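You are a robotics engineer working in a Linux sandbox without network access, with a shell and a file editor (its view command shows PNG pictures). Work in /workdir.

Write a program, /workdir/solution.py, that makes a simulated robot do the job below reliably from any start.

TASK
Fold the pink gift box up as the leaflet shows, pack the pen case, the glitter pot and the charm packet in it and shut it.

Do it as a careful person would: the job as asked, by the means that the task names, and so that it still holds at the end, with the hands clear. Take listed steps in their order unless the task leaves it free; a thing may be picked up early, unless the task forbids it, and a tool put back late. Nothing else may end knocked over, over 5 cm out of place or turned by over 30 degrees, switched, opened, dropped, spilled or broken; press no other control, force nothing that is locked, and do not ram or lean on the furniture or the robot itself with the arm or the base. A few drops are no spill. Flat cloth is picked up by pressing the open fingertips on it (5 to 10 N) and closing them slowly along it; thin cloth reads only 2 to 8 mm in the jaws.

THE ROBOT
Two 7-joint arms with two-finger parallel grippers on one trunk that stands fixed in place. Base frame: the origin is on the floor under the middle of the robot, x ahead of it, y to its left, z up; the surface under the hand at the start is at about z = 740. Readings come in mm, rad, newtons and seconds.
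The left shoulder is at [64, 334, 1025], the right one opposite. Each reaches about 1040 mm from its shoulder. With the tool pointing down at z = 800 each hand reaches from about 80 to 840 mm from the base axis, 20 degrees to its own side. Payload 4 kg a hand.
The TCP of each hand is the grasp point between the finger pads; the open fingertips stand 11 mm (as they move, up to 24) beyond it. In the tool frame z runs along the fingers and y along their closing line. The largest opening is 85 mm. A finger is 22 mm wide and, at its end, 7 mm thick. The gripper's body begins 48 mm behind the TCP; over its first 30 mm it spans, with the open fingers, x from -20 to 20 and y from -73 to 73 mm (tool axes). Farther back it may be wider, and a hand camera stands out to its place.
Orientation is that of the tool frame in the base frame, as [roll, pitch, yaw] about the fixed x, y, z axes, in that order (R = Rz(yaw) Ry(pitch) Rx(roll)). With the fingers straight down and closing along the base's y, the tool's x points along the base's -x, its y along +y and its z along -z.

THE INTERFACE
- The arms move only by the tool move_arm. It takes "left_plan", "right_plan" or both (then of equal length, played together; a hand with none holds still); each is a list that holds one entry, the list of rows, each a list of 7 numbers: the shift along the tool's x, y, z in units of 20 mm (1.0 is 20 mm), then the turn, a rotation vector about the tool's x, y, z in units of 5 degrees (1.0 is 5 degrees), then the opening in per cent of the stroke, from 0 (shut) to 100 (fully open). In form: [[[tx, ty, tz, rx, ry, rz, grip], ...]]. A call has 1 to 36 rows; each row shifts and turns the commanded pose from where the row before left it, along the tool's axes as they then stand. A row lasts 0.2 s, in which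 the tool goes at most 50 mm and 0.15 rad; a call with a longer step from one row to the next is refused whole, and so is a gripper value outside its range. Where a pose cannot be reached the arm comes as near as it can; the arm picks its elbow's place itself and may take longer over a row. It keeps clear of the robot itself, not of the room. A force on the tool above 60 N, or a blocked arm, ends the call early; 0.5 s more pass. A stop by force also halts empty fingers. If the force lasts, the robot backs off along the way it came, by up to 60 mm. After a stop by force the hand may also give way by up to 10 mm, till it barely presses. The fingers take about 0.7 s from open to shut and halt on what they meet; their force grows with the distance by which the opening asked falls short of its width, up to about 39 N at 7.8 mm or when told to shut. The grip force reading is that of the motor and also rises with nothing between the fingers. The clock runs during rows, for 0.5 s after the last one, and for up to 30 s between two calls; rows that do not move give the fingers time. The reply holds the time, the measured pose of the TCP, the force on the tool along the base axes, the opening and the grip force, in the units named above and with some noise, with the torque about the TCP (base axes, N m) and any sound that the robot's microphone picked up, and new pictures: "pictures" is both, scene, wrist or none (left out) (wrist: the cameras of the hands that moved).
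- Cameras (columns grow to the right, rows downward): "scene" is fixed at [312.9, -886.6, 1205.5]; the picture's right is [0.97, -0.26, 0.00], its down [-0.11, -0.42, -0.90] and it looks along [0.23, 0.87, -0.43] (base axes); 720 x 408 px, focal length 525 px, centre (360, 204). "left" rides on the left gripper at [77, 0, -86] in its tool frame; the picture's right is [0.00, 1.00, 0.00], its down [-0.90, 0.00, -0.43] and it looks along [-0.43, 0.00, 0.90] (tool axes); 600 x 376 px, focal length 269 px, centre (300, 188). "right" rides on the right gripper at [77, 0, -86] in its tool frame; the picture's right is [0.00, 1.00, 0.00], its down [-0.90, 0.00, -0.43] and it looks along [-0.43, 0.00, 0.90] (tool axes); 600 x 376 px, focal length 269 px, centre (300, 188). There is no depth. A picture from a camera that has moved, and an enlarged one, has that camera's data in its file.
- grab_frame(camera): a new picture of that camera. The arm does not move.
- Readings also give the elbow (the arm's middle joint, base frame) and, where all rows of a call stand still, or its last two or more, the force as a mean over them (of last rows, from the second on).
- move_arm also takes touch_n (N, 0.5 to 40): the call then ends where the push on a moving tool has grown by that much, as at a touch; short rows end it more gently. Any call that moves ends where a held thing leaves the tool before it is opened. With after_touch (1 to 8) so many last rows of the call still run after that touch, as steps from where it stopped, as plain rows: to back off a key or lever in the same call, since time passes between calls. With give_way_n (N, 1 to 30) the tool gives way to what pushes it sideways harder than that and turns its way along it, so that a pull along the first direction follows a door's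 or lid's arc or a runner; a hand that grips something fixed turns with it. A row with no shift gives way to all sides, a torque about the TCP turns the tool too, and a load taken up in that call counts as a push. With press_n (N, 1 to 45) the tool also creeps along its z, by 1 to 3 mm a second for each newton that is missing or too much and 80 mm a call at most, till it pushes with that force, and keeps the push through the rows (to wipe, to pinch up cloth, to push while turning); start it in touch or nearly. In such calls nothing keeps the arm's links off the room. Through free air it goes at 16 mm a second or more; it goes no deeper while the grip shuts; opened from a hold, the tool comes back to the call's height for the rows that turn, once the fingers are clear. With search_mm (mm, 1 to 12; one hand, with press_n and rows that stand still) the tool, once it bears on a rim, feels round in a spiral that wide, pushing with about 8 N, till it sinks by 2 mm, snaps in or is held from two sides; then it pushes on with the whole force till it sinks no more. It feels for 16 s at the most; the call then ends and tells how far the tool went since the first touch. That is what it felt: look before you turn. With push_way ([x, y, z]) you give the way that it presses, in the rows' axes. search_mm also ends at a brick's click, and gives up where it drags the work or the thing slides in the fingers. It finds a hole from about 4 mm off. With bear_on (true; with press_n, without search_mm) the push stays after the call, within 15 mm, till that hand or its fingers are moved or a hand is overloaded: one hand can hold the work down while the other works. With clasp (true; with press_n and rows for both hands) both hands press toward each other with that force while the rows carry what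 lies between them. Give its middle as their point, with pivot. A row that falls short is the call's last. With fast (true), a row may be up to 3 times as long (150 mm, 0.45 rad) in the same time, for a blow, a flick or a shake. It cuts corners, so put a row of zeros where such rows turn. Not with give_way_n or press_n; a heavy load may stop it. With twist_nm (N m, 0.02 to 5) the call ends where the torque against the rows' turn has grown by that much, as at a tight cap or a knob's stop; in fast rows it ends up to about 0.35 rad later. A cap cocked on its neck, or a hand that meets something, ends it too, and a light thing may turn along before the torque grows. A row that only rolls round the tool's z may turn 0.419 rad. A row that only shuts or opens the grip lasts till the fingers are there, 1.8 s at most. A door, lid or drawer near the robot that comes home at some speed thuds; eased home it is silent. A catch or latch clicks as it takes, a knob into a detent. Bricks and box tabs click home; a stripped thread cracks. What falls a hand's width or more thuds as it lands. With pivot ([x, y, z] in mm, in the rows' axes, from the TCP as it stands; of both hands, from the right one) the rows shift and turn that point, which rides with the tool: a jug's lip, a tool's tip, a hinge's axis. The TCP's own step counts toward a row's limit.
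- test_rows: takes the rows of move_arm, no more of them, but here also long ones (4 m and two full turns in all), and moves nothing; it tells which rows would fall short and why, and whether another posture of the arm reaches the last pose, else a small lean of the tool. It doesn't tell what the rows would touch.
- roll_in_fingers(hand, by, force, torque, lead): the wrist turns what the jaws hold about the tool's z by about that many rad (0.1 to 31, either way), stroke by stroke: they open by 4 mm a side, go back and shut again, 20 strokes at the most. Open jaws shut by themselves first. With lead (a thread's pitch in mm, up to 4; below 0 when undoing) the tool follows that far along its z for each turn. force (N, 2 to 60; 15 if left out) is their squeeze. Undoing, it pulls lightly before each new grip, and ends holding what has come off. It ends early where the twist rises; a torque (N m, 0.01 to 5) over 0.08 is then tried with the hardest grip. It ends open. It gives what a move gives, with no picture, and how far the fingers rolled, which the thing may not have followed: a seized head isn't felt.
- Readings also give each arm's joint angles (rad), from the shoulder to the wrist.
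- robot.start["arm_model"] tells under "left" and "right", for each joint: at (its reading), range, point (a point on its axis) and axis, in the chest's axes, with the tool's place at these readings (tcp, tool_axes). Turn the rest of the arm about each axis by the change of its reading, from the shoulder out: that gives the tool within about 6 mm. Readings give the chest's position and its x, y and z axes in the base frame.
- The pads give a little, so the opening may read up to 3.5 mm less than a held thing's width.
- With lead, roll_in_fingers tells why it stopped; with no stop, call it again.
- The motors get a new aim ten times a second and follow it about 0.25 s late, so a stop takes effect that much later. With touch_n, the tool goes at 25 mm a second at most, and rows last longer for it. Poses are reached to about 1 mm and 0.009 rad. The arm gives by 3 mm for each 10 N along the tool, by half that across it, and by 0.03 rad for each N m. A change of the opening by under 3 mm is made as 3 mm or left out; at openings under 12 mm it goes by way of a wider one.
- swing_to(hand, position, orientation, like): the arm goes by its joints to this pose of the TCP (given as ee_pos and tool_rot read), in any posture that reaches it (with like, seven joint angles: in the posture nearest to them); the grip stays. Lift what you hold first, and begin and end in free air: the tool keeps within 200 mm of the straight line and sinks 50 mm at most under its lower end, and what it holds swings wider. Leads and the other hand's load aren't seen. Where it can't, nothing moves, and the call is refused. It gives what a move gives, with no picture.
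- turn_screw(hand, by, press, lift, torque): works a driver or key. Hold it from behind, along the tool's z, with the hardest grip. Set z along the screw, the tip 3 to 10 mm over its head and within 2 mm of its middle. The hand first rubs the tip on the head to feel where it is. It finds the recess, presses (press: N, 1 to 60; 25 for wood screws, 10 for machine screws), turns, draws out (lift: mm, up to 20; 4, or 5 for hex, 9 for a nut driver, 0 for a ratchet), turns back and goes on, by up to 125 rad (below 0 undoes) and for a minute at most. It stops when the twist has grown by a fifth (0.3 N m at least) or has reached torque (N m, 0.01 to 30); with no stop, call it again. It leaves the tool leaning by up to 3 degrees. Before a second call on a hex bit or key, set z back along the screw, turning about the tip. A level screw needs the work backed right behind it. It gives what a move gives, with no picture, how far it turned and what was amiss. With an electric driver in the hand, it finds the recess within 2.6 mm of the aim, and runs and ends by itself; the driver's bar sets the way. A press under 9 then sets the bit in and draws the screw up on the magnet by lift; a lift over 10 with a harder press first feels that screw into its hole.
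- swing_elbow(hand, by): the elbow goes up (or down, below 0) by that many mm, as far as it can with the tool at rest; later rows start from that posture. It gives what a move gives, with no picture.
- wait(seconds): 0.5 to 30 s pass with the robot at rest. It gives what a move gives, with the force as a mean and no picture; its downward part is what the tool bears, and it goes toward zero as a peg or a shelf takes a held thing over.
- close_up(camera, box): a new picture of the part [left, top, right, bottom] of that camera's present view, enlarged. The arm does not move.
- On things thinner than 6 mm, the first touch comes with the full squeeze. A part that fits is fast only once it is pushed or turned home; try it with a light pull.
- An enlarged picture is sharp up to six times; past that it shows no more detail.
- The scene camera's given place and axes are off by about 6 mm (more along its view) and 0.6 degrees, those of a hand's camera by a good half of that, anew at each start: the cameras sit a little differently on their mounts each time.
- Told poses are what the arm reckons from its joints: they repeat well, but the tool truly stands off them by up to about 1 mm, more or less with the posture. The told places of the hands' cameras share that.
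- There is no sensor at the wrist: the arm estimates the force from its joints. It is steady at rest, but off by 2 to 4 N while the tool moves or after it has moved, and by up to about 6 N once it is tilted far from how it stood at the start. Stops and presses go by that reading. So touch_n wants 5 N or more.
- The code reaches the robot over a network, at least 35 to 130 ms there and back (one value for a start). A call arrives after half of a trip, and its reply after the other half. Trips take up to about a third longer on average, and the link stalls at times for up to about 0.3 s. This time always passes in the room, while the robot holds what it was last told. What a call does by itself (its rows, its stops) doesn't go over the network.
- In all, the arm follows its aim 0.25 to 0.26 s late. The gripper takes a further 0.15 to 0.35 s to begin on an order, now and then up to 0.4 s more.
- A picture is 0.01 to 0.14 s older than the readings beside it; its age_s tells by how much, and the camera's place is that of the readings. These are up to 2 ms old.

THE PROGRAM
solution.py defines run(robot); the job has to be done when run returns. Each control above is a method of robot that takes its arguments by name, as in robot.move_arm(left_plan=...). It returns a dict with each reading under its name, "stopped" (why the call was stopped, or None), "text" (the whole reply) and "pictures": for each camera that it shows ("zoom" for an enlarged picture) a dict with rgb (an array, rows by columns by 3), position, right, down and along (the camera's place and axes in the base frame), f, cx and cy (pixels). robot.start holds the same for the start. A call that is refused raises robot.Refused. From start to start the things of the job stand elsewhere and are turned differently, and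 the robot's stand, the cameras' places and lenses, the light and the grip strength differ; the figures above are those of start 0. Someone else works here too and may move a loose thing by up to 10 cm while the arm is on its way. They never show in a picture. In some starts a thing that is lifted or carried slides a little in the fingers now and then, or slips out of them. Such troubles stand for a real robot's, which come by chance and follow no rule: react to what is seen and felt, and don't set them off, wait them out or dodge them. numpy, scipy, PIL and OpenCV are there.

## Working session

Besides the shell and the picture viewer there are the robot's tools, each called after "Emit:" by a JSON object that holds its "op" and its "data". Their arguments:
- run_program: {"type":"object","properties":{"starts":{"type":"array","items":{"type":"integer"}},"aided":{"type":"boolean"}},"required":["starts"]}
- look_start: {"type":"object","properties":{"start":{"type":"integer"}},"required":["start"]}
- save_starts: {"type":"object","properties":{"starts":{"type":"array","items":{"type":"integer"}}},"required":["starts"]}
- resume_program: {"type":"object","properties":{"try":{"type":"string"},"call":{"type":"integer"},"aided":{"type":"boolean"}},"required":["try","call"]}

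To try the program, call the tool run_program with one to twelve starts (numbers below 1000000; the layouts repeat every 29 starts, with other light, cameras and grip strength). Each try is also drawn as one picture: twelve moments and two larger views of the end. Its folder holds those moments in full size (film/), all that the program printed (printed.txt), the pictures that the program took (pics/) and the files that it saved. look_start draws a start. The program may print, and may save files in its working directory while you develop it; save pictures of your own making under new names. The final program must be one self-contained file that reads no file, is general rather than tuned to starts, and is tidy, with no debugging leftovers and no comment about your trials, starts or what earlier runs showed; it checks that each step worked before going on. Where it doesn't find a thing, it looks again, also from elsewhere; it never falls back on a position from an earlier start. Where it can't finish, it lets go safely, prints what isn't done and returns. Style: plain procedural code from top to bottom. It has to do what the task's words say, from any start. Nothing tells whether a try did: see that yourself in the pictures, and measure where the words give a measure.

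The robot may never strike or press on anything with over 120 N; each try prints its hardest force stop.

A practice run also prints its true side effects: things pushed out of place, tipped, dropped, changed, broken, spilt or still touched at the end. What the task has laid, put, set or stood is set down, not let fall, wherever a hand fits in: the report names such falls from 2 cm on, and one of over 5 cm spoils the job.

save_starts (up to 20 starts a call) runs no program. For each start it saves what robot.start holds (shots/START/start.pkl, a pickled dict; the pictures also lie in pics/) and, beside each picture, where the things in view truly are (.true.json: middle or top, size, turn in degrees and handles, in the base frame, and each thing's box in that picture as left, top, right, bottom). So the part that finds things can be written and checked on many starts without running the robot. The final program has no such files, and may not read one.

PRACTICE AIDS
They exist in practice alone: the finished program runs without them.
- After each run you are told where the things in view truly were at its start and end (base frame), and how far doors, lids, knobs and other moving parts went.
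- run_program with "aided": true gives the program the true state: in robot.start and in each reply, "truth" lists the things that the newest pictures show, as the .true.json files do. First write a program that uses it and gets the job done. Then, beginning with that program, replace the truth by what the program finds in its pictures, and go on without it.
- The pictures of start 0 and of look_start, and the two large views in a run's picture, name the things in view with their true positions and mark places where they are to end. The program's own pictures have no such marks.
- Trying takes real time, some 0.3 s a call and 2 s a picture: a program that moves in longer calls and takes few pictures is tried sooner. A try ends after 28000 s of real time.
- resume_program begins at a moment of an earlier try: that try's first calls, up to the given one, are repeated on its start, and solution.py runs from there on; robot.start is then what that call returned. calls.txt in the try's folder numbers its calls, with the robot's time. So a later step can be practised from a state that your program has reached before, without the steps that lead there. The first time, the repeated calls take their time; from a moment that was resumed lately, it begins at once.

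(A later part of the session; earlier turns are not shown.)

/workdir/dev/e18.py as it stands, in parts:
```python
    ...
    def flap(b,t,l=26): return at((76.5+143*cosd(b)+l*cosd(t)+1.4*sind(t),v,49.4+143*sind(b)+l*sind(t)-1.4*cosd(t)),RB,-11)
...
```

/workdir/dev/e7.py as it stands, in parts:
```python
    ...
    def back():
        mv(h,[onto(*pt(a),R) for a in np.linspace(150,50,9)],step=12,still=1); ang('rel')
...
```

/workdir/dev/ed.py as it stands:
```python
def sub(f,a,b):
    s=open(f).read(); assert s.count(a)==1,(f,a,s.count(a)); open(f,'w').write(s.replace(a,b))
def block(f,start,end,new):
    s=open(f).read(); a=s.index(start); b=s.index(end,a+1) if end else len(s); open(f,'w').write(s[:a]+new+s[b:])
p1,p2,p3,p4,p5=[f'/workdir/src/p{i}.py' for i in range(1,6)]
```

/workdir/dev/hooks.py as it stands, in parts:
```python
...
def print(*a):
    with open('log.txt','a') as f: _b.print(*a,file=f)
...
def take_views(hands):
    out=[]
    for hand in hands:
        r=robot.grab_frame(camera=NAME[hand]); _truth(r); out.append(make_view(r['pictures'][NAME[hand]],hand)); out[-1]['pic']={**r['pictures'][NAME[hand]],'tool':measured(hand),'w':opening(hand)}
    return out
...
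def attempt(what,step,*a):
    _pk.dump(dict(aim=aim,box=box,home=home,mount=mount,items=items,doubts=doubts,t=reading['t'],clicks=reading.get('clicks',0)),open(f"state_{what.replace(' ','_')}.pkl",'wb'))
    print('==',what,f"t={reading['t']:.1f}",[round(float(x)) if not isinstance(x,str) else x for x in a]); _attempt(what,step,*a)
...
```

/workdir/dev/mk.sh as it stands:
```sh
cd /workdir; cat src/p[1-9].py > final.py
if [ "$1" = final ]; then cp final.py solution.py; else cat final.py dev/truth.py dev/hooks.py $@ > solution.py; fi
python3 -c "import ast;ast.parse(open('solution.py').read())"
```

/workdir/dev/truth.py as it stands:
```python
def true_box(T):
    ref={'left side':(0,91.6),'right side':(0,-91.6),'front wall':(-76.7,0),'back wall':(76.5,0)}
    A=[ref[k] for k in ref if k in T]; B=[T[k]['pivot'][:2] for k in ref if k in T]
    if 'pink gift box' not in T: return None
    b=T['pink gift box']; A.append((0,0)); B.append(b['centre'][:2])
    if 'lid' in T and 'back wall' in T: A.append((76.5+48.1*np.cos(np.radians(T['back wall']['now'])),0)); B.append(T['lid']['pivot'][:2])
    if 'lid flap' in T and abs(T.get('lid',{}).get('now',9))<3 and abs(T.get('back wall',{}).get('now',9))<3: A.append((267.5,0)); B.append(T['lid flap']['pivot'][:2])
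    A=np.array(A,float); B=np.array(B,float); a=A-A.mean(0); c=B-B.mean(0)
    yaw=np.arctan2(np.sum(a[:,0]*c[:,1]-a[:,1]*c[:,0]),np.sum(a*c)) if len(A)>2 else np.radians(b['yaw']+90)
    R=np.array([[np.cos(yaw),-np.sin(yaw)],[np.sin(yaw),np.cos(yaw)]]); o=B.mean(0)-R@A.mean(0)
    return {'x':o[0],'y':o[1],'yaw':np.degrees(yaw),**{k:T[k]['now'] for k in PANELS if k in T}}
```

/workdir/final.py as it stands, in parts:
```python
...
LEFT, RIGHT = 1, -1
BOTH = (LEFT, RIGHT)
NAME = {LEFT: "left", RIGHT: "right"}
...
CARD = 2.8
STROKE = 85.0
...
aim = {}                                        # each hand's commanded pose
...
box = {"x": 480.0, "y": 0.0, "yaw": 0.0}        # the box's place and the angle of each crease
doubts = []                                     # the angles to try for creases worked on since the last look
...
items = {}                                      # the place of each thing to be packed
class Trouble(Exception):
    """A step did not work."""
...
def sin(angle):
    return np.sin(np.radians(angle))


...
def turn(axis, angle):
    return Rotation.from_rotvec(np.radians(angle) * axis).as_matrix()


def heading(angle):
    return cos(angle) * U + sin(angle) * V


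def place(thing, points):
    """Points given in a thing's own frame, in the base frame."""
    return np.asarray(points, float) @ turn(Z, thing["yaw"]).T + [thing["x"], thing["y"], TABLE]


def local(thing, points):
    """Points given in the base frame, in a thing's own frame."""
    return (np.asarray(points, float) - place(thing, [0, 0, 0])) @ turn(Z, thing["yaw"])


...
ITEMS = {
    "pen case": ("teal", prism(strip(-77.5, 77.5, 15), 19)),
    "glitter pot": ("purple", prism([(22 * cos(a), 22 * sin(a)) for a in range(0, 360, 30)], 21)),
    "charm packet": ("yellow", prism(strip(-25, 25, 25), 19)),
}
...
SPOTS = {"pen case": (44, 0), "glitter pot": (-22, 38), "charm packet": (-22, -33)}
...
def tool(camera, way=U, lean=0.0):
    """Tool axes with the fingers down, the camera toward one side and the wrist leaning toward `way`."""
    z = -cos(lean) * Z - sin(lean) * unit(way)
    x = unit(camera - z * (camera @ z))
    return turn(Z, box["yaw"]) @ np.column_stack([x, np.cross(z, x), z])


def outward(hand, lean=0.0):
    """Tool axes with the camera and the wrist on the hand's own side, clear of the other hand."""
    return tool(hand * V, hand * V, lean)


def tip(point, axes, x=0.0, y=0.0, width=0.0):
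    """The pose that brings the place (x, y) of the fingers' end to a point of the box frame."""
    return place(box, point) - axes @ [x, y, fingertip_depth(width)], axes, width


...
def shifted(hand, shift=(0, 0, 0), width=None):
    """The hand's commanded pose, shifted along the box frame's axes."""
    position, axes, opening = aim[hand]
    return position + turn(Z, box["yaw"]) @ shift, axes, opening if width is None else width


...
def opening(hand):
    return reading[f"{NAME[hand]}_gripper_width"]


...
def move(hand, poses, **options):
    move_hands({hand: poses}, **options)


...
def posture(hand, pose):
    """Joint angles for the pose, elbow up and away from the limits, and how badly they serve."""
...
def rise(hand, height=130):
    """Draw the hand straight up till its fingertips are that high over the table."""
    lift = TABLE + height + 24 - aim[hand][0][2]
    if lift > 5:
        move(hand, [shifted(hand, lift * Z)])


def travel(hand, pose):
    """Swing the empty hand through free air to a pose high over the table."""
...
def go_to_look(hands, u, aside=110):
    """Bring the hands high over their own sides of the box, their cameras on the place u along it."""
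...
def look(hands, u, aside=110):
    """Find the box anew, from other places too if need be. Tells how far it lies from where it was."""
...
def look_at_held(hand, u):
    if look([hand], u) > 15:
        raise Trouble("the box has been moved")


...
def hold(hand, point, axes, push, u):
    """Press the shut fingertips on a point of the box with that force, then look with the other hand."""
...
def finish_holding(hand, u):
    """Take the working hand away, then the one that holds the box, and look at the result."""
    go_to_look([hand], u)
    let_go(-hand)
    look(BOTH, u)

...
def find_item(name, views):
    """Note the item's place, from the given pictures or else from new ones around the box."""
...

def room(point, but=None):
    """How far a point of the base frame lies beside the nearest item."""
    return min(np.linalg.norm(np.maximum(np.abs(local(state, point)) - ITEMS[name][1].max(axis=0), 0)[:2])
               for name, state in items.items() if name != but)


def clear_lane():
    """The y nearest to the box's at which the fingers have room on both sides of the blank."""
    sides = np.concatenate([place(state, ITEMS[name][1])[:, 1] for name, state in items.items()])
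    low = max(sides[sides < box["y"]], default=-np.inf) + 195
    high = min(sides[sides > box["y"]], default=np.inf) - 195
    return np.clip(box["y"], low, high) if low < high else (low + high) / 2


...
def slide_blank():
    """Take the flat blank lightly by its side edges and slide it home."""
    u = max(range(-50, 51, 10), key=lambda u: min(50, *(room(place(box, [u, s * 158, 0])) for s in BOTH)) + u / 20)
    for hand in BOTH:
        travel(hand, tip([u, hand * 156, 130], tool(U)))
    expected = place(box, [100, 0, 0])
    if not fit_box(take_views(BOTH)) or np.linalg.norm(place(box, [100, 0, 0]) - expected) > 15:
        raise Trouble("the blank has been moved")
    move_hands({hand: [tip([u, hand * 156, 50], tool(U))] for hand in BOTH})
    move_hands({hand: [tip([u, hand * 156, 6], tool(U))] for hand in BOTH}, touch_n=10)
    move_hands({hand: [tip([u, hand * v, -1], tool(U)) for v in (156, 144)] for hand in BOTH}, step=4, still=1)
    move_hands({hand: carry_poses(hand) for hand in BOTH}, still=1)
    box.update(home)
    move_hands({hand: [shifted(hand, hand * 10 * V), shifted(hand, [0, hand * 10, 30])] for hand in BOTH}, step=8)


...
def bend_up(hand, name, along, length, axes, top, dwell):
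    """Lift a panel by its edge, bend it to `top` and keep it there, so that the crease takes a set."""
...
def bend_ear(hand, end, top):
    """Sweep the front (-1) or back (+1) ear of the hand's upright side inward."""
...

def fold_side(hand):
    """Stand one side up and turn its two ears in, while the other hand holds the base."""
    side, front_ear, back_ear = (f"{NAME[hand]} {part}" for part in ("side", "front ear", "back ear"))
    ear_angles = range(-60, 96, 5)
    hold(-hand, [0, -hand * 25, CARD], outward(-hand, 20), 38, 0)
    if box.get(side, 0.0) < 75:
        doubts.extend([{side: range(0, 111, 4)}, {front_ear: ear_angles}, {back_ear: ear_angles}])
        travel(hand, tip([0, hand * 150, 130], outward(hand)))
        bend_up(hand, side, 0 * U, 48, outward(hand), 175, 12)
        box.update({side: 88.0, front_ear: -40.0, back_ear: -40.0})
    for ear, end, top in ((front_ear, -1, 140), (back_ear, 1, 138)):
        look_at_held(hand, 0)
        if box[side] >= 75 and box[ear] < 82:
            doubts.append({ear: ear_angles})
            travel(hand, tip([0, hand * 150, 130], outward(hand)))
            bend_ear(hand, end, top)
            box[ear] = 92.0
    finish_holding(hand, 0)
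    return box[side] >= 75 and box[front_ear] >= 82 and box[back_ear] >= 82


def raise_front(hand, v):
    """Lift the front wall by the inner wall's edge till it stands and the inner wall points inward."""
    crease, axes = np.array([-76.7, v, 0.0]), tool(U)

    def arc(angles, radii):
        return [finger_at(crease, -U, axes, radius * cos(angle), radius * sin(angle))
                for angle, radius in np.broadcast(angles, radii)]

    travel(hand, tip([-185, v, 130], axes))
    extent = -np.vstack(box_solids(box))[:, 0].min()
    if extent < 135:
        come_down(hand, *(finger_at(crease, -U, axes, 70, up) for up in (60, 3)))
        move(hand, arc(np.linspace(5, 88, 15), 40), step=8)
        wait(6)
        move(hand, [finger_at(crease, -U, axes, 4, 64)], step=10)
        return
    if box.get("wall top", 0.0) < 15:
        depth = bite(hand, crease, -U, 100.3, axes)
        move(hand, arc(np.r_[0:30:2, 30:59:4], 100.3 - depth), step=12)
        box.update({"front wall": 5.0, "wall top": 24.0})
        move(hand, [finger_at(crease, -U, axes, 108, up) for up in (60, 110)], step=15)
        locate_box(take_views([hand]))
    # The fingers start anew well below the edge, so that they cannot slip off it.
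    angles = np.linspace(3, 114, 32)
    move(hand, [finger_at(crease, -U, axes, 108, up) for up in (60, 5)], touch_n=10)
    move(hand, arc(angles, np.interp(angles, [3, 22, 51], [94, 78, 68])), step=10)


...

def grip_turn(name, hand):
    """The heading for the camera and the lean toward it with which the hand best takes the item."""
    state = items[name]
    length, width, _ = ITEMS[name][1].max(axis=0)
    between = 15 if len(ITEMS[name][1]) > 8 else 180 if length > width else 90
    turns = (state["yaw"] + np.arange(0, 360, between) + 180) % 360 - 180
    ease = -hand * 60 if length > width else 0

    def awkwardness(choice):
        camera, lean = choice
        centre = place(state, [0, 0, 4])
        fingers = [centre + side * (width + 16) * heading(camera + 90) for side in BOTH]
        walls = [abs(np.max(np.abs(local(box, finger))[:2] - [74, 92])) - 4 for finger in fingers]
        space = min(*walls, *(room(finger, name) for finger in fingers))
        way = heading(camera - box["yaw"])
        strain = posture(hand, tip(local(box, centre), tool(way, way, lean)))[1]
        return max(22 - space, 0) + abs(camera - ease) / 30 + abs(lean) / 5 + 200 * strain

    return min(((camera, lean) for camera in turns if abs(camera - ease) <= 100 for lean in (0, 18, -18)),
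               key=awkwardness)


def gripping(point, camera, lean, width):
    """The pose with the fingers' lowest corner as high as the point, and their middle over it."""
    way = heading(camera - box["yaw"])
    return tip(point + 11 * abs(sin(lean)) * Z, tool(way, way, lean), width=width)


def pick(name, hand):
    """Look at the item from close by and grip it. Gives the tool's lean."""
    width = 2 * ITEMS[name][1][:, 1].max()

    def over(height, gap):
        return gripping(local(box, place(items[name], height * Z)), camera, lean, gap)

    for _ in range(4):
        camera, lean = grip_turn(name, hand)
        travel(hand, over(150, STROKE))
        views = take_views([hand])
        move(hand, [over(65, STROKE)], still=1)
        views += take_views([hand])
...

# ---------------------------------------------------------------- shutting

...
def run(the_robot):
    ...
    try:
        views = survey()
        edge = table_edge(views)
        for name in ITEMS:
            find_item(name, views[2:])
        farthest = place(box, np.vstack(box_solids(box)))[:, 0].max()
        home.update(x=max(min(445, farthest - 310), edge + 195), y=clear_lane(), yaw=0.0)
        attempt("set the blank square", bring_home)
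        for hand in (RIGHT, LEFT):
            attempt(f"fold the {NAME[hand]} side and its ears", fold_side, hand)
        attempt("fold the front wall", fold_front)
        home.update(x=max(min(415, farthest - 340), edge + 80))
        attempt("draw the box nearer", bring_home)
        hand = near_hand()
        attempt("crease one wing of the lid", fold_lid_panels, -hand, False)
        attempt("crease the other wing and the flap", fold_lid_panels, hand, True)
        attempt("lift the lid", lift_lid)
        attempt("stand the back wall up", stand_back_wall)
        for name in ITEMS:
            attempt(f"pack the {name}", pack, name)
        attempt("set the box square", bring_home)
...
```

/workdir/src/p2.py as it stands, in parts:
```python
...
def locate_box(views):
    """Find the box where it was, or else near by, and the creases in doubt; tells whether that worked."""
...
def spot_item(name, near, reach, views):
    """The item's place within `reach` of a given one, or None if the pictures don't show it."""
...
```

```bash
cd /workdir && ls runs | tail -20; tail -60 runs/054_start11/log.txt | cut -c1-220; ls runs/054_start11 | head -100; nproc
```

```text
044_start2
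045_start6
046_start9
047_start6
048_start6
049_start6
050_start6
051_start6
052_start6
053_start9
054_start0
054_start1
054_start10
054_start11
054_start12
054_start13
054_start4
054_start6
054_start8
054_start9
  v20 t=479 n=1 ok (373,-76,0.1) err [ 1.8 -0.4  0.1] LLW=90/94
  v21 t=486 n=2 ok (372,-76,0.0) err [ 1.7 -0.1  0.1] WT=85/92 LLW=99/94
== crease the other wing and the flap t=485.7 [-1, 1]
  v22 t=503 n=1 ok (373,-76,-0.1) err [1.8 0.1 0.1]
   bite -> 11.5
  v23 t=543 n=1 ok (373,-76,-0.0) err [ 1.5  0.1 -0. ] RLW=90/94
   bite -> 12.0
  v24 t=585 n=1 ok (372,-75,-0.4) err [1.8 0.6 0.1] LF=57/51
  v25 t=592 n=2 ok (372,-74,-0.4) err [ 2.   0.7 -0.1] RLW=99/94
== lift the lid t=592.1 []
  v26 t=610 n=1 ok (372,-75,-0.4) err [2.4 0.  0.1]
  v27 t=653 n=2 ok (370,-75,-0.2) err [1.5 0.5 0.1] BW=25/26 LLW=95/90
== stand the back wall up t=652.6 []
  v28 t=677 n=1 ok (370,-75,-0.2) err [1.2 0.9 0.1] WT=82/92
  v29 t=729 n=2 ok (369,-75,-0.2) err [0.7 0.4 0.1] BW=42/42
== pack the pen case t=729.2 ['pen case']
  v30 pen case (340,195,-53) err -2.8 3.5 -0.1 z=749 tilt=0
   gripped pen case 29.2 lean 0
  v31 t=754 n=1 ok (370,-75,-0.1) err [1.5 0.4 0.2]
  v32 t=766 n=2 ok (369,-75,0.2) err [0.1 0.6 0.5] WT=79/92
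  v33 pen case (414,-79,-90) err -0.4 1.0 -0.2 z=752 tilt=0
== pack the glitter pot t=765.9 ['glitter pot']
  v34 glitter pot (371,-388,0) err 1.7 0.0 11.0 z=750 tilt=0
   gripped glitter pot 43.2 lean 0
  v35 t=799 n=1 ok (370,-75,0.1) err [1.2 0.8 0.4]
   TEXT stopped in row 1 (right hand): the held thing left the tool; the commanded pose is now the measured one
pack the glitter pot: a move ended early: stopped in row 2 (right hand): the force on the tool changed by as much as was asked; the commanded pose now lies on the row's line, as far along as the tool got
   s1 trouble t=806 -1.0 -1.0 0 {'BW': 42.0, 'LLW': 90.1, 'RLW': 93.9, 'LF': 51.5} F [-0. -0.  0.] [0. 2. 2.] w 35.6/0
  v36 t=817 n=2 ok (370,-75,-0.2) err [0.8 0.3 0.1]
  v37 glitter pot NONE
  v38 glitter pot NONE
  v39 glitter pot (345,-15,0) err -1.3 4.5 6.0 z=753 tilt=0
  v40 glitter pot (346,-19,0) err -0.4 -0.2 6.0 z=753 tilt=0
pack the glitter pot: a move ended early: stopped in row 1 (right hand): the force on the tool changed by as much as was asked; the commanded pose now lies on the row's line, as far along as the tool got
   s2 trouble t=853 -1.0 -1.0 0 {} F [-0.  1. -0.] [ 2. -1.  2.] w 66.4/0
  v41 t=866 n=2 ok (369,-75,0.0) err [0.8 0.7 0.1] WT=76/92
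  v42 glitter pot NONE
  v43 glitter pot (343,-17,0) err -1.8 2.4 6.0 z=753 tilt=0
  v44 glitter pot NONE
  v45 glitter pot (343,-17,0) err -1.6 2.0 6.0 z=753 tilt=0
  v46 glitter pot NONE
  v47 glitter pot (343,-17,0) err -1.7 2.3 6.0 z=753 tilt=0
  v48 glitter pot NONE
  v49 glitter pot (343,-17,0) err -1.7 2.3 6.0 z=753 tilt=0
pack the glitter pot: the glitter pot does not keep its place
   s3 trouble t=909 -1.0 -1.0 0 {} F [-1.  0. -0.] [ 2.  1. -2.] w
  v50 t=922 n=2 ok (369,-75,0.1) err [0.8 0.7 0.1]
  v51 glitter pot NONE
  v52 glitter pot (343,-17,0) err -1.7 2.2 6.0 z=753 tilt=0
  v53 glitter pot NONE
  v54 glitter pot (343,-17,0) err -1.9 2.3 6.0 z=753 tilt=0
  v55 glitter pot NONE
  v56 glitter pot (343,-17,0) err -1.9 2.1 6.0 z=753 tilt=0
  v57 glitter pot NONE
  v58 glitter pot (343,-17,0) err -1.9 2.1 6.0 z=753 tilt=0
pack the glitter pot: the glitter pot does not keep its place
   s4 trouble t=966 -1.0 -1.0 0 {} F [-1. -0. -1.] [ 1.  3. -2.] w
  v59 t=979 n=2 ok (369,-75,0.1) err [0.7 0.6 0.1]
Not done: could not pack the glitter pot
   s5 trouble t=979 -1.0 -1.0 0 {} F [-1. -0. -2.] [ 1.  1. -0.] w
calls.txt
film
film.png
log.txt
pics
printed.txt
s01.png
s02.png
s03.png
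s04.png
s05.png
solution.py
state_crease_one_wing_of_the_lid.pkl
state_crease_the_other_wing_and_the_flap.pkl
state_draw_the_box_nearer.pkl
state_fold_the_front_wall.pkl
state_fold_the_left_side_and_its_ears.pkl
state_fold_the_right_side_and_its_ears.pkl
state_lift_the_lid.pkl
state_pack_the_glitter_pot.pkl
state_pack_the_pen_case.pkl
state_set_the_blank_square.pkl
state_stand_the_back_wall_up.pkl
v001.pkl
v002.pkl
v003.pkl
v004.pkl
v005.pkl
v006.pkl
v007.pkl
v008.pkl
v009.pkl
v010.pkl
v011.pkl
v012.pkl
v013.pkl
v014.pkl
v015.pkl
v016.pkl
v017.pkl
v018.pkl
v019.pkl
v020.pkl
v021.pkl
v022.pkl
v023.pkl
v024.pkl
v025.pkl
v026.pkl
v027.pkl
v028.pkl
v029.pkl
v030.pkl
v031.pkl
v032.pkl
v033.pkl
v034.pkl
v035.pkl
v036.pkl
v037.pkl
v038.pkl
v039.pkl
v040.pkl
v041.pkl
v042.pkl
v043.pkl
v044.pkl
v045.pkl
v046.pkl
v047.pkl
v048.pkl
v049.pkl
v050.pkl
v051.pkl
v052.pkl
v053.pkl
v054.pkl
v055.pkl
v056.pkl
v057.pkl
v058.pkl
v059.pkl
2
```

```bash
cd /workdir; cat runs/054_start11/printed.txt | tail -20; grep -n "" runs/054_start11/calls.txt | sed -n '255,275p' | cut -c1-160
```

```text
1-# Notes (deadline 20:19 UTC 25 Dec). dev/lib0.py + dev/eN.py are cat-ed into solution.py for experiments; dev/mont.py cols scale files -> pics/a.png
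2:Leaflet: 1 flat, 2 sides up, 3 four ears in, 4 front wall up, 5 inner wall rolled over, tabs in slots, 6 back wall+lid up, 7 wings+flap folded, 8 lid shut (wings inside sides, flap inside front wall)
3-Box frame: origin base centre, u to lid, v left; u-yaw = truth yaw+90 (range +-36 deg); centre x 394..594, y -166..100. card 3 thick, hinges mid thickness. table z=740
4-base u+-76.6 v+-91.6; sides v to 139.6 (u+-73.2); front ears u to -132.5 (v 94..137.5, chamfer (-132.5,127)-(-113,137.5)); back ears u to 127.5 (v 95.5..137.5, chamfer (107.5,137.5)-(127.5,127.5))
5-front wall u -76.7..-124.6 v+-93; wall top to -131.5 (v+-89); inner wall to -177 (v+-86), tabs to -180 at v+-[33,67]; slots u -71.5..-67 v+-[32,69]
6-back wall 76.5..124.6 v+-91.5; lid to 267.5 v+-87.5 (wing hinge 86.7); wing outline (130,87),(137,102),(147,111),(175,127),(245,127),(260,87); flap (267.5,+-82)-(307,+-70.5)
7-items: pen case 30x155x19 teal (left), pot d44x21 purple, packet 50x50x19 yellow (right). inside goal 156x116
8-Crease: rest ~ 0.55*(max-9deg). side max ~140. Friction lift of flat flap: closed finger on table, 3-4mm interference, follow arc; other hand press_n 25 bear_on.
--
255:255 604.6 s move_arm
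256:256 606.0 s move_arm
257:257 607.4 s move_arm
258:258 608.6 s move_arm
259:259 609.5 s swing_to
260:260 609.6 s grab_frame
261:261 612.1 s move_arm
262:262 616.8 s swing_to
263:263 618.0 s move_arm
264:264 621.2 s move_arm
265:265 623.4 s move_arm
266:266 629.6 s move_arm
267:267 636.2 s wait
268:268 638.4 s move_arm
269:269 641.9 s move_arm
270:270 643.3 s move_arm
271:271 647.2 s swing_to
272:272 648.2 s move_arm
273:273 649.4 s move_arm
274:274 652.6 s swing_to
275:275 652.7 s grab_frame
```

```bash
cd /workdir && rm -rf src_055pre && cp -r src src_055pre && python3 - <<'EOF'
exec(open('/workdir/dev/ed.py').read())
block(p4,'def room(point','def clear_lane','''def room(points, but=None):
    """How far the nearest of some points of the base frame lies beside any item."""
    beside = [np.abs(local(state, points)) - ITEMS[name][1].max(axis=0) for name, state in items.items() if name != but]
    return np.linalg.norm(np.maximum(beside, 0)[..., :2], axis=-1).min()


''')
sub(p4,'''    u = max(range(-50, 51, 10), key=lambda u: min(50, *(room(place(box, [u, s * 158, 0])) for s in BOTH)) + u / 20)
''','''    u = max(range(-50, 51, 10), key=lambda u: min(50, room(place(box, [[u, 158, 0], [u, -158, 0]]))) + u / 20)
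''')
block(p4,'def fold_side(hand)','def raise_front','''def fold_side(hand):
    """Stand the hand's side up, while the other hand holds the base."""
    side, front_ear, back_ear = (f"{NAME[hand]} {part}" for part in ("side", "front ear", "back ear"))
    hold(-hand, [0, -hand * 25, CARD], outward(-hand, 20), 38, 0)
    if box.get(side, 0.0) < 75:
        doubts.extend([{side: range(0, 111, 4)}, {front_ear: range(-60, 1, 5)}, {back_ear: range(-60, 1, 5)}])
        travel(hand, tip([0, hand * 150, 130], outward(hand)))
        bend_up(hand, side, 0 * U, 48, outward(hand), 175, 12)
        box.update({side: 88.0, front_ear: -40.0, back_ear: -40.0})
    finish_holding(hand, 0)
    return box[side] >= 75


def fold_ears(hand):
    """Turn the two ears of the hand's side in, while the other hand holds the base."""
    ears = {f"{NAME[hand]} front ear": (-1, 140), f"{NAME[hand]} back ear": (1, 138)}
    hold(-hand, [0, -hand * 25, CARD], outward(-hand, 20), 38, 0)
    for ear, (end, top) in ears.items():
        if doubts:
            look_at_held(hand, 0)
        if box[ear] < 82:
            doubts.append({ear: range(-60, 96, 5)})
            travel(hand, tip([0, hand * 150, 130], outward(hand)))
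            bend_ear(hand, end, top)
            box[ear] = 92.0
    finish_holding(hand, 0)
    return min(box[ear] for ear in ears) >= 82


''')
block(p4,'def grip_turn','# ---------------------------------------------------------------- shutting','''def grip_turn(name, hand):
    """The heading for the camera and the lean toward it with which the hand best takes the item."""
    state = items[name]
    length, width, _ = ITEMS[name][1].max(axis=0)
    between = 15 if len(ITEMS[name][1]) > 8 else 180 if length > width else 90
    turns = (state["yaw"] + np.arange(0, 360, between) + 180) % 360 - 180
    ease = -hand * 60 if length > width else 0

    def awkwardness(choice):
        camera, lean = choice
        centre = place(state, [0, 0, 4])
        fingers = [centre + side * (width + 12) * heading(camera + 90) for side in BOTH]
        space = min(np.abs(past_walls(fingers)).min() - 4, room(fingers, name))
        way = heading(camera - box["yaw"])
        strain = posture(hand, tip(local(box, centre), tool(way, way, lean)))[1]
        return max(26 - space, 0) + abs(camera - ease) / 30 + abs(lean) / 5 + 200 * strain

    return min(((camera, lean) for camera in turns if abs(camera - ease) <= 100 for lean in (0, 18, -18)),
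               key=awkwardness)


def past_walls(points):
    """How far each point of the base frame lies outside the middle of the box's walls; below 0 inside."""
    return np.max(np.abs(local(box, points))[..., :2] - [73, 92], axis=-1)


def gripping(point, camera, lean, width):
    """The pose with the fingers' lowest corner as high as the point, and their middle over it."""
    way = heading(camera - box["yaw"])
    return tip(point + 11 * abs(sin(lean)) * Z, tool(way, way, lean), width=width)


def pick(name, hand):
    """Look at the item from close by and grip it. Gives the tool's lean."""
    width = 2 * ITEMS[name][1][:, 1].max()

    def over(height, gap):
        return gripping(local(box, place(items[name], height * Z)), camera, lean, gap)

    for _ in range(4):
        camera, lean = grip_turn(name, hand)
        travel(hand, over(150, STROKE))
        views = take_views([hand])
        move(hand, [over(65, STROKE)], still=1)
        views += take_views([hand])
        found = spot_item(name, items[name], 80, views)
        if found and np.hypot(found["x"] - items[name]["x"], found["y"] - items[name]["y"]) < 12:
            break
        move(hand, [over(200, STROKE)], still=1)
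        find_item(name, take_views([hand]))
    else:
        raise Trouble(f"the {name} does not keep its place")
    if len(ITEMS[name][1]) == 8:
        camera += (found["yaw"] - camera + 45) % 90 - 45
    items[name] = found
    gap = width + (22 if past_walls(place(found, [0, 0, 0])) > width / 2 + 40 else 9)
    move(hand, [over(60, gap)], still=3)
    move(hand, [over(5, gap)], touch_n=10)
    move(hand, [(*over(5, width)[:2], 10)], still=4)
    if not holds(hand) or opening(hand) > width + 4:
        raise Trouble(f"the {name} is not in the fingers")
    return lean


def holds(hand):
    return opening(hand) > aim[hand][2] + 4


def set_down(hand, pose):
    """Lower what is held till it bears, and let go of it there, unless it met something higher up."""
    try:
        move(hand, [pose], touch_n=8)
    except Trouble:
        if holds(hand) and aim[hand][0][2] - pose[0][2] > 14:
            raise
    if holds(hand):
        move(hand, [shifted(hand, width=opening(hand) + 10)], still=4)
    move(hand, [shifted(hand, 70 * Z)], step=15)


def free_spot(name, hand):
    """The (u, v) and the camera's heading, near the usual ones, at which the item and the fingers fit in."""
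    length, width, _ = ITEMS[name][1].max(axis=0)
    body = [(along, across, 0) for along in np.linspace(-length, length, 9) for across in np.linspace(-width, width, 4)]
    fingers = [(along, side * (width + 17), 0) for along in (-11, 11) for side in BOTH]

    def awkwardness(choice):
        u, v, camera = choice
        own, beside = (place(box, points @ turn(Z, camera).T + [u, v, 0]) for points in (body, fingers))
        space = min(room(own, name), room(beside, name), -past_walls(own).max() - 10, -past_walls(beside).max() - 4)
        return 30 * max(4 - space, 0) + np.hypot(u - usual[0], v - usual[1]) + abs(camera) / 3

    usual = SPOTS[name]
    spots = usual + np.mgrid[-90:91:6, -96:97:6].reshape(2, -1).T
    cameras = (-hand * 90,) if length > width else (0, -hand * 90)
    return min(((u, v, camera) for u, v in spots if max(abs(u), abs(v)) < 60 for camera in cameras), key=awkwardness)


def carry_in(name, hand, lean):
    """Carry the gripped item in from the side and set it on the box's floor. Where that fails, it is put back."""
    *spot, camera = free_spot(name, hand)
    origin, width = aim[hand], opening(hand)

    def at(u, v, height):
        return *gripping(np.array([u, v, 5 + height]), box["yaw"] + camera, lean, width)[:2], origin[2]

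    def carry_to(pose):
        if holds(hand):
            way.append(pose)
            move(hand, [pose], step=25, still=1)
            items[name] = {"x": pose[0][0], "y": pose[0][1], "yaw": box["yaw"] + camera}

    way, start = [], items[name]
    v = local(box, origin[0])[1]
    try:
        carry_to(shifted(hand, 68 * Z))
        if abs(v) > 90:
            carry_to(shifted(hand, hand * max(190 - abs(v), 0) * V))
            carry_to(at(20, hand * 190, 68))
        look([-hand], 0, 200)
        carry_to(at(*spot, 68))
        if holds(hand):
            set_down(hand, at(*spot, CARD - 1.5))
    except Trouble:
        if holds(hand):
            move(hand, way[::-1], step=25)
            set_down(hand, origin)
            items[name] = start
        raise


def lies_packed(name):
    """Whether the item lies within the box's walls and leaves room for the lid's wings and flap."""
    corners = local(box, place(items[name], ITEMS[name][1]))
    return np.all(np.abs(corners[:, :2] - [4.5, 0]) < [67.5, 83.5])


def pack(name):
    """Put one item on the box's floor, and see where it lies, as it may have slipped on the way."""
    hand = LEFT if items[name]["y"] > box["y"] else RIGHT
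    go_to_look([-hand], 0, 200)
    carry_in(name, hand, pick(name, hand))
    views = take_views([hand])
    rise(hand, 200)
    views += take_views([hand])
    if not locate_box(views[1:] + take_views([-hand])):
        look(BOTH, 0)
    find_item(name, views)
    return lies_packed(name)


''')
sub(p5,'''        for hand in (RIGHT, LEFT):
            attempt(f"fold the {NAME[hand]} side and its ears", fold_side, hand)
''','''        for hand in (RIGHT, LEFT):
            attempt(f"stand the {NAME[hand]} side up", fold_side, hand)
        for hand in (RIGHT, LEFT):
            attempt(f"turn the {NAME[hand]} ears in", fold_ears, hand)
''')
EOF
bash dev/mk.sh final && cat dev/dry.py | head -70
```

```text
# dry run: checks reach (wrist distance) and wrist roll for every commanded pose
import sys,pickle,json,numpy as np,traceback,inspect
src=''.join(open(f'/workdir/src/p{i}.py').read() for i in range(1,10) if __import__('os').path.exists(f'/workdir/src/p{i}.py'))
def dry(x0,y0,yaw,its,edge,tag):
    G={}; exec(src,G); st=pickle.load(open('/workdir/shots/12/start.pkl','rb'))
    Rot=G['Rotation']; worst={}; Q={1:np.array(st['left_joint angles']),-1:np.array(st['right_joint angles'])}
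    lim=np.array(st['arm_model']['left']['range'])
    def where():
        n=[f.function for f in inspect.stack()[2:] if f.filename=='<string>' and f.function not in('move','move_hands','travel','rise','<listcomp>','attempt','run','<lambda>')]
        return '/'.join(n[::-1])
    def cloud(w):
        P=[]
        def bx(x,y,z): P.extend(np.stack(np.meshgrid(*[np.linspace(a,b,max(2,int((b-a)/9)+1)) for a,b in(x,y,z)]),-1).reshape(-1,3))
        bx((-11,11),(-12.6-w/2,12.6+w/2),(0,42)); bx((-18,18),(-35-w/3,35+w/3),(62,75)); bx((-18,18),(-61-w/7,61+w/7),(80,105)); bx((-53,-30),(-20,20),(105,143)); bx((65,95),(-22,22),(105,135))
        for z in range(110,340,12):
            for a in range(0,360,20): P.append(np.array([np.cos(np.radians(a)),np.sin(np.radians(a)),0])*(38 if z<190 else 48)+[0,0,z])
        return np.array(P)*[1,1,-1]+[0,0,24]
    CL={}; from scipy.spatial import cKDTree
    def check(h,p,R,w):
        if np.linalg.norm(P[1][0]-P[-1][0])<330:
            c=[P[k][0]+CL.setdefault(round(P[k][2]),None if round(P[k][2]) in CL else cloud(P[k][2]))@P[k][1].T for k in(1,-1)]
            g=cKDTree(c[0]).query(c[1],distance_upper_bound=30)[0].min()
            if g<18: worst[(w,h,'gap')]=max(worst.get((w,h,'gap'),-1e9),-round(g))
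        d=p-310*R[:,2]-np.array([64,h*334,1025]); r=np.linalg.norm(d)
        az=np.degrees(np.arctan2(R[1,0],R[0,0])-np.arctan2(-d[1],-d[0])); az=abs((az+180)%360-180)
        for k,bad,val in(('far',r>722,r),('near',r<280,-r),('roll',az<22,-az)):
            if bad and not w.startswith('survey/go_to_look'): worst[(w,h,k)]=max(worst.get((w,h,k),-1e9),round(val))
    class R:
        start=st; Refused=KeyError; pose={h:G['measured'].__call__ for h in ()}
        def reply(s):
            r={'text':'heard: click','stopped':None,'t':0}
            for h,n in G['NAME'].items():
                p,A,w=P[h]; r[n+'_ee_pos']=p; r[n+'_tool_rot']=Rot.from_matrix(A).as_euler('xyz'); r[n+'_gripper_width']=s.width or w or 5
                r[n+'_contact_force']=[0,0,max(0,767-p[2])*2]
            return r
        width=0
        def move_arm(s,pictures=None,**k):
            w=where()
            for h,n in G['NAME'].items():
                for row in k.get(n+'_plan',[[]])[0]:
                    assert np.linalg.norm(row[:3])<=2.5 and np.linalg.norm(row[3:6])*5<8.59 and 0<=row[6]<=100,row
                    json.dumps(row); p,A,_=P[h]; P[h]=(p+A@row[:3]*20,A@Rot.from_rotvec(np.array(row[3:6])*5,degrees=True).as_matrix(),row[6]*.85); check(h,*P[h][:2],w)
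            C[0]+=1; return s.reply()
        def swing_to(s,hand,position,orientation,like):
            h=1 if hand=='left' else -1; P[h]=(np.array(position),Rot.from_euler('xyz',orientation).as_matrix(),P[h][2]); check(h,*P[h][:2],where()+'~'); C[0]+=1; return s.reply()
        def wait(s,seconds): return s.reply()
    C=[0]; rob=R()
    P={h:(np.array(st[n+'_ee_pos']),Rot.from_euler('xyz',st[n+'_tool_rot']).as_matrix(),85) for h,n in G['NAME'].items()}
    G['box'].update(x=x0,y=y0,yaw=yaw)
    G.update(take_views=lambda hs:[0]*len(hs),make_view=lambda *a:0,scan_box=lambda *a:0,locate_box=lambda v:True,scan_creases=lambda *a:0,fit_box=lambda *a,**k:True,table_edge=lambda v:edge)
    def spot(name,near,reach,views):
        if reach<200: rob.width=2*G['ITEMS'][name][1][:,1].max(); return dict(near)
        return dict(near) if name in G['items'] else dict(zip(('x','y','yaw'),its[name]))
    G['spot_item']=spot; G['felt'].update({1:np.zeros(3),-1:np.zeros(3)}); real=G['posture']; G['posture']=lambda h,p: (np.zeros(7),0) if inspect.stack()[1].function=='travel' else real(h,p)
    G['run'](rob); print(tag,(x0,y0,yaw),'calls',C[0],{f'{w}:{h}:{k}':abs(v) for (w,h,k),v in worst.items()})
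if __name__=='__main__':
    for s in map(int,sys.argv[1:]):
        T={e['name']:e for c in('scene','left','right') for e in json.load(open(f'/workdir/shots/{s}/pics/000_{c}.true.json'))['things']}
        b=T['pink gift box']; x0,y0=b['centre'][:2]
        dry(x0,y0,b['yaw']+90,{n:(*T[n]['centre'][:2],T[n]['yaw']+(90 if n=='pen case' else 0)) for n in('pen case','glitter pot','charm packet')},x0-(254 if x0>560 else 240),s)
```

```bash
cd /workdir && python3 - <<'EOF'
exec(open('/workdir/dev/ed.py').read())
sub(p4,'''        space = min(np.abs(past_walls(fingers)).min() - 4, room(fingers, name))
''','''        space = min(np.abs(past_walls(fingers)).min() - 4, room(fingers, name))
''')
sub(p4,'''        space = min(room(own, name), room(beside, name), -past_walls(own).max() - 10, -past_walls(beside).max() - 4)
''','''        space = min(room(own, name), room(beside, name), floor_room(own), floor_room(beside) + 9)
''')
block(p4,'def lies_packed','def pack(name)','')
sub(p4,'''    return lies_packed(name)
''','''    return floor_room(place(items[name], ITEMS[name][1])) > 0
''')
block(p4,'def past_walls','def gripping','')
sub(p4,'''def grip_turn(name, hand):''','''def past_walls(points):
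    """How far each point of the base frame lies outside the middle of the box's walls; below 0 inside."""
    return np.max(np.abs(local(box, points))[..., :2] - [73, 92], axis=-1)


def floor_room(points):
    """How far all the points keep within the part of the floor that the lid's wings and flap leave free."""
    return np.min([67.5, 83.5] - np.abs(local(box, points)[:, :2] - [4.5, 0]))


def grip_turn(name, hand):''')
EOF
bash dev/mk.sh final && python3 - <<'EOF'
import time
exec(open('/workdir/final.py').read())
box.update(x=400,y=0,yaw=0)
def st(u,v,yaw=0): return {'x':400+u,'y':v,'yaw':yaw}
items.update({'pen case':st(0,250,40),'glitter pot':st(0,-250),'charm packet':st(90,-280)})
t=time.time(); print(free_spot('pen case',1),time.time()-t)
items['pen case']=st(44,0,-90); print(free_spot('glitter pot',-1))
for p in((-22,38),(-20,35),(-23,56),(-22,10),(-22,-10),(-22,-40),(0,0)):
    items['glitter pot']=st(*p); print(p,free_spot('charm packet',-1))
items['glitter pot']=st(0,-250)
for u in(20,0,-10,-40):
    items['pen case']=st(u,0,-90); items['glitter pot']=st(0,-250); s=free_spot('glitter pot',-1); items['glitter pot']=st(*s[:2]); print(u,s,free_spot('charm packet',-1))
EOF
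OMP_NUM_THREADS=1 python3 dev/dry.py 1 9 12
```

```text
(np.int64(44), np.int64(0), -90) 0.07400751113891602
(np.int64(-22), np.int64(38), 0)
(-22, 38) (np.int64(-22), np.int64(-33), 0)
(-20, 35) (np.int64(-22), np.int64(-33), 0)
(-23, 56) (np.int64(-22), np.int64(-33), 0)
(-22, 10) (np.int64(-22), np.int64(-45), 90)
(-22, -10) (np.int64(-22), np.int64(45), 90)
(-22, -40) (np.int64(-22), np.int64(33), 0)
(0, 0) (np.int64(-22), np.int64(-51), 90)
20 (np.int64(-22), np.int64(38), 0) (np.int64(-28), np.int64(-33), 0)
0 (np.int64(44), np.int64(38), 0) (np.int64(44), np.int64(-33), 0)
-10 (np.int64(32), np.int64(38), 0) (np.int64(38), np.int64(-33), 0)
-40 (np.int64(2), np.int64(38), 0) (np.int64(8), np.int64(-33), 0)
1 (554.0, -119.0, -36.0) calls 380 {'fold_front/roll_inner_wall:1:gap': 14, 'shut_lid:1:gap': 17, 'shut_lid:-1:gap': 16}
9 (450.0, 100.0, 36.0) calls 380 {'fold_front/roll_inner_wall:-1:gap': 14, 'shut_lid:-1:gap': 17, 'shut_lid:1:gap': 16}
12 (439.0, -52.0, -4.0) calls 380 {'fold_front/roll_inner_wall:1:gap': 14, 'shut_lid:1:gap': 17, 'shut_lid:-1:gap': 16}
```

```bash
cd /workdir && rm -rf src_055pre src_055 && cp -r src src_055 && bash dev/mk.sh
```

```text
(no output)
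```

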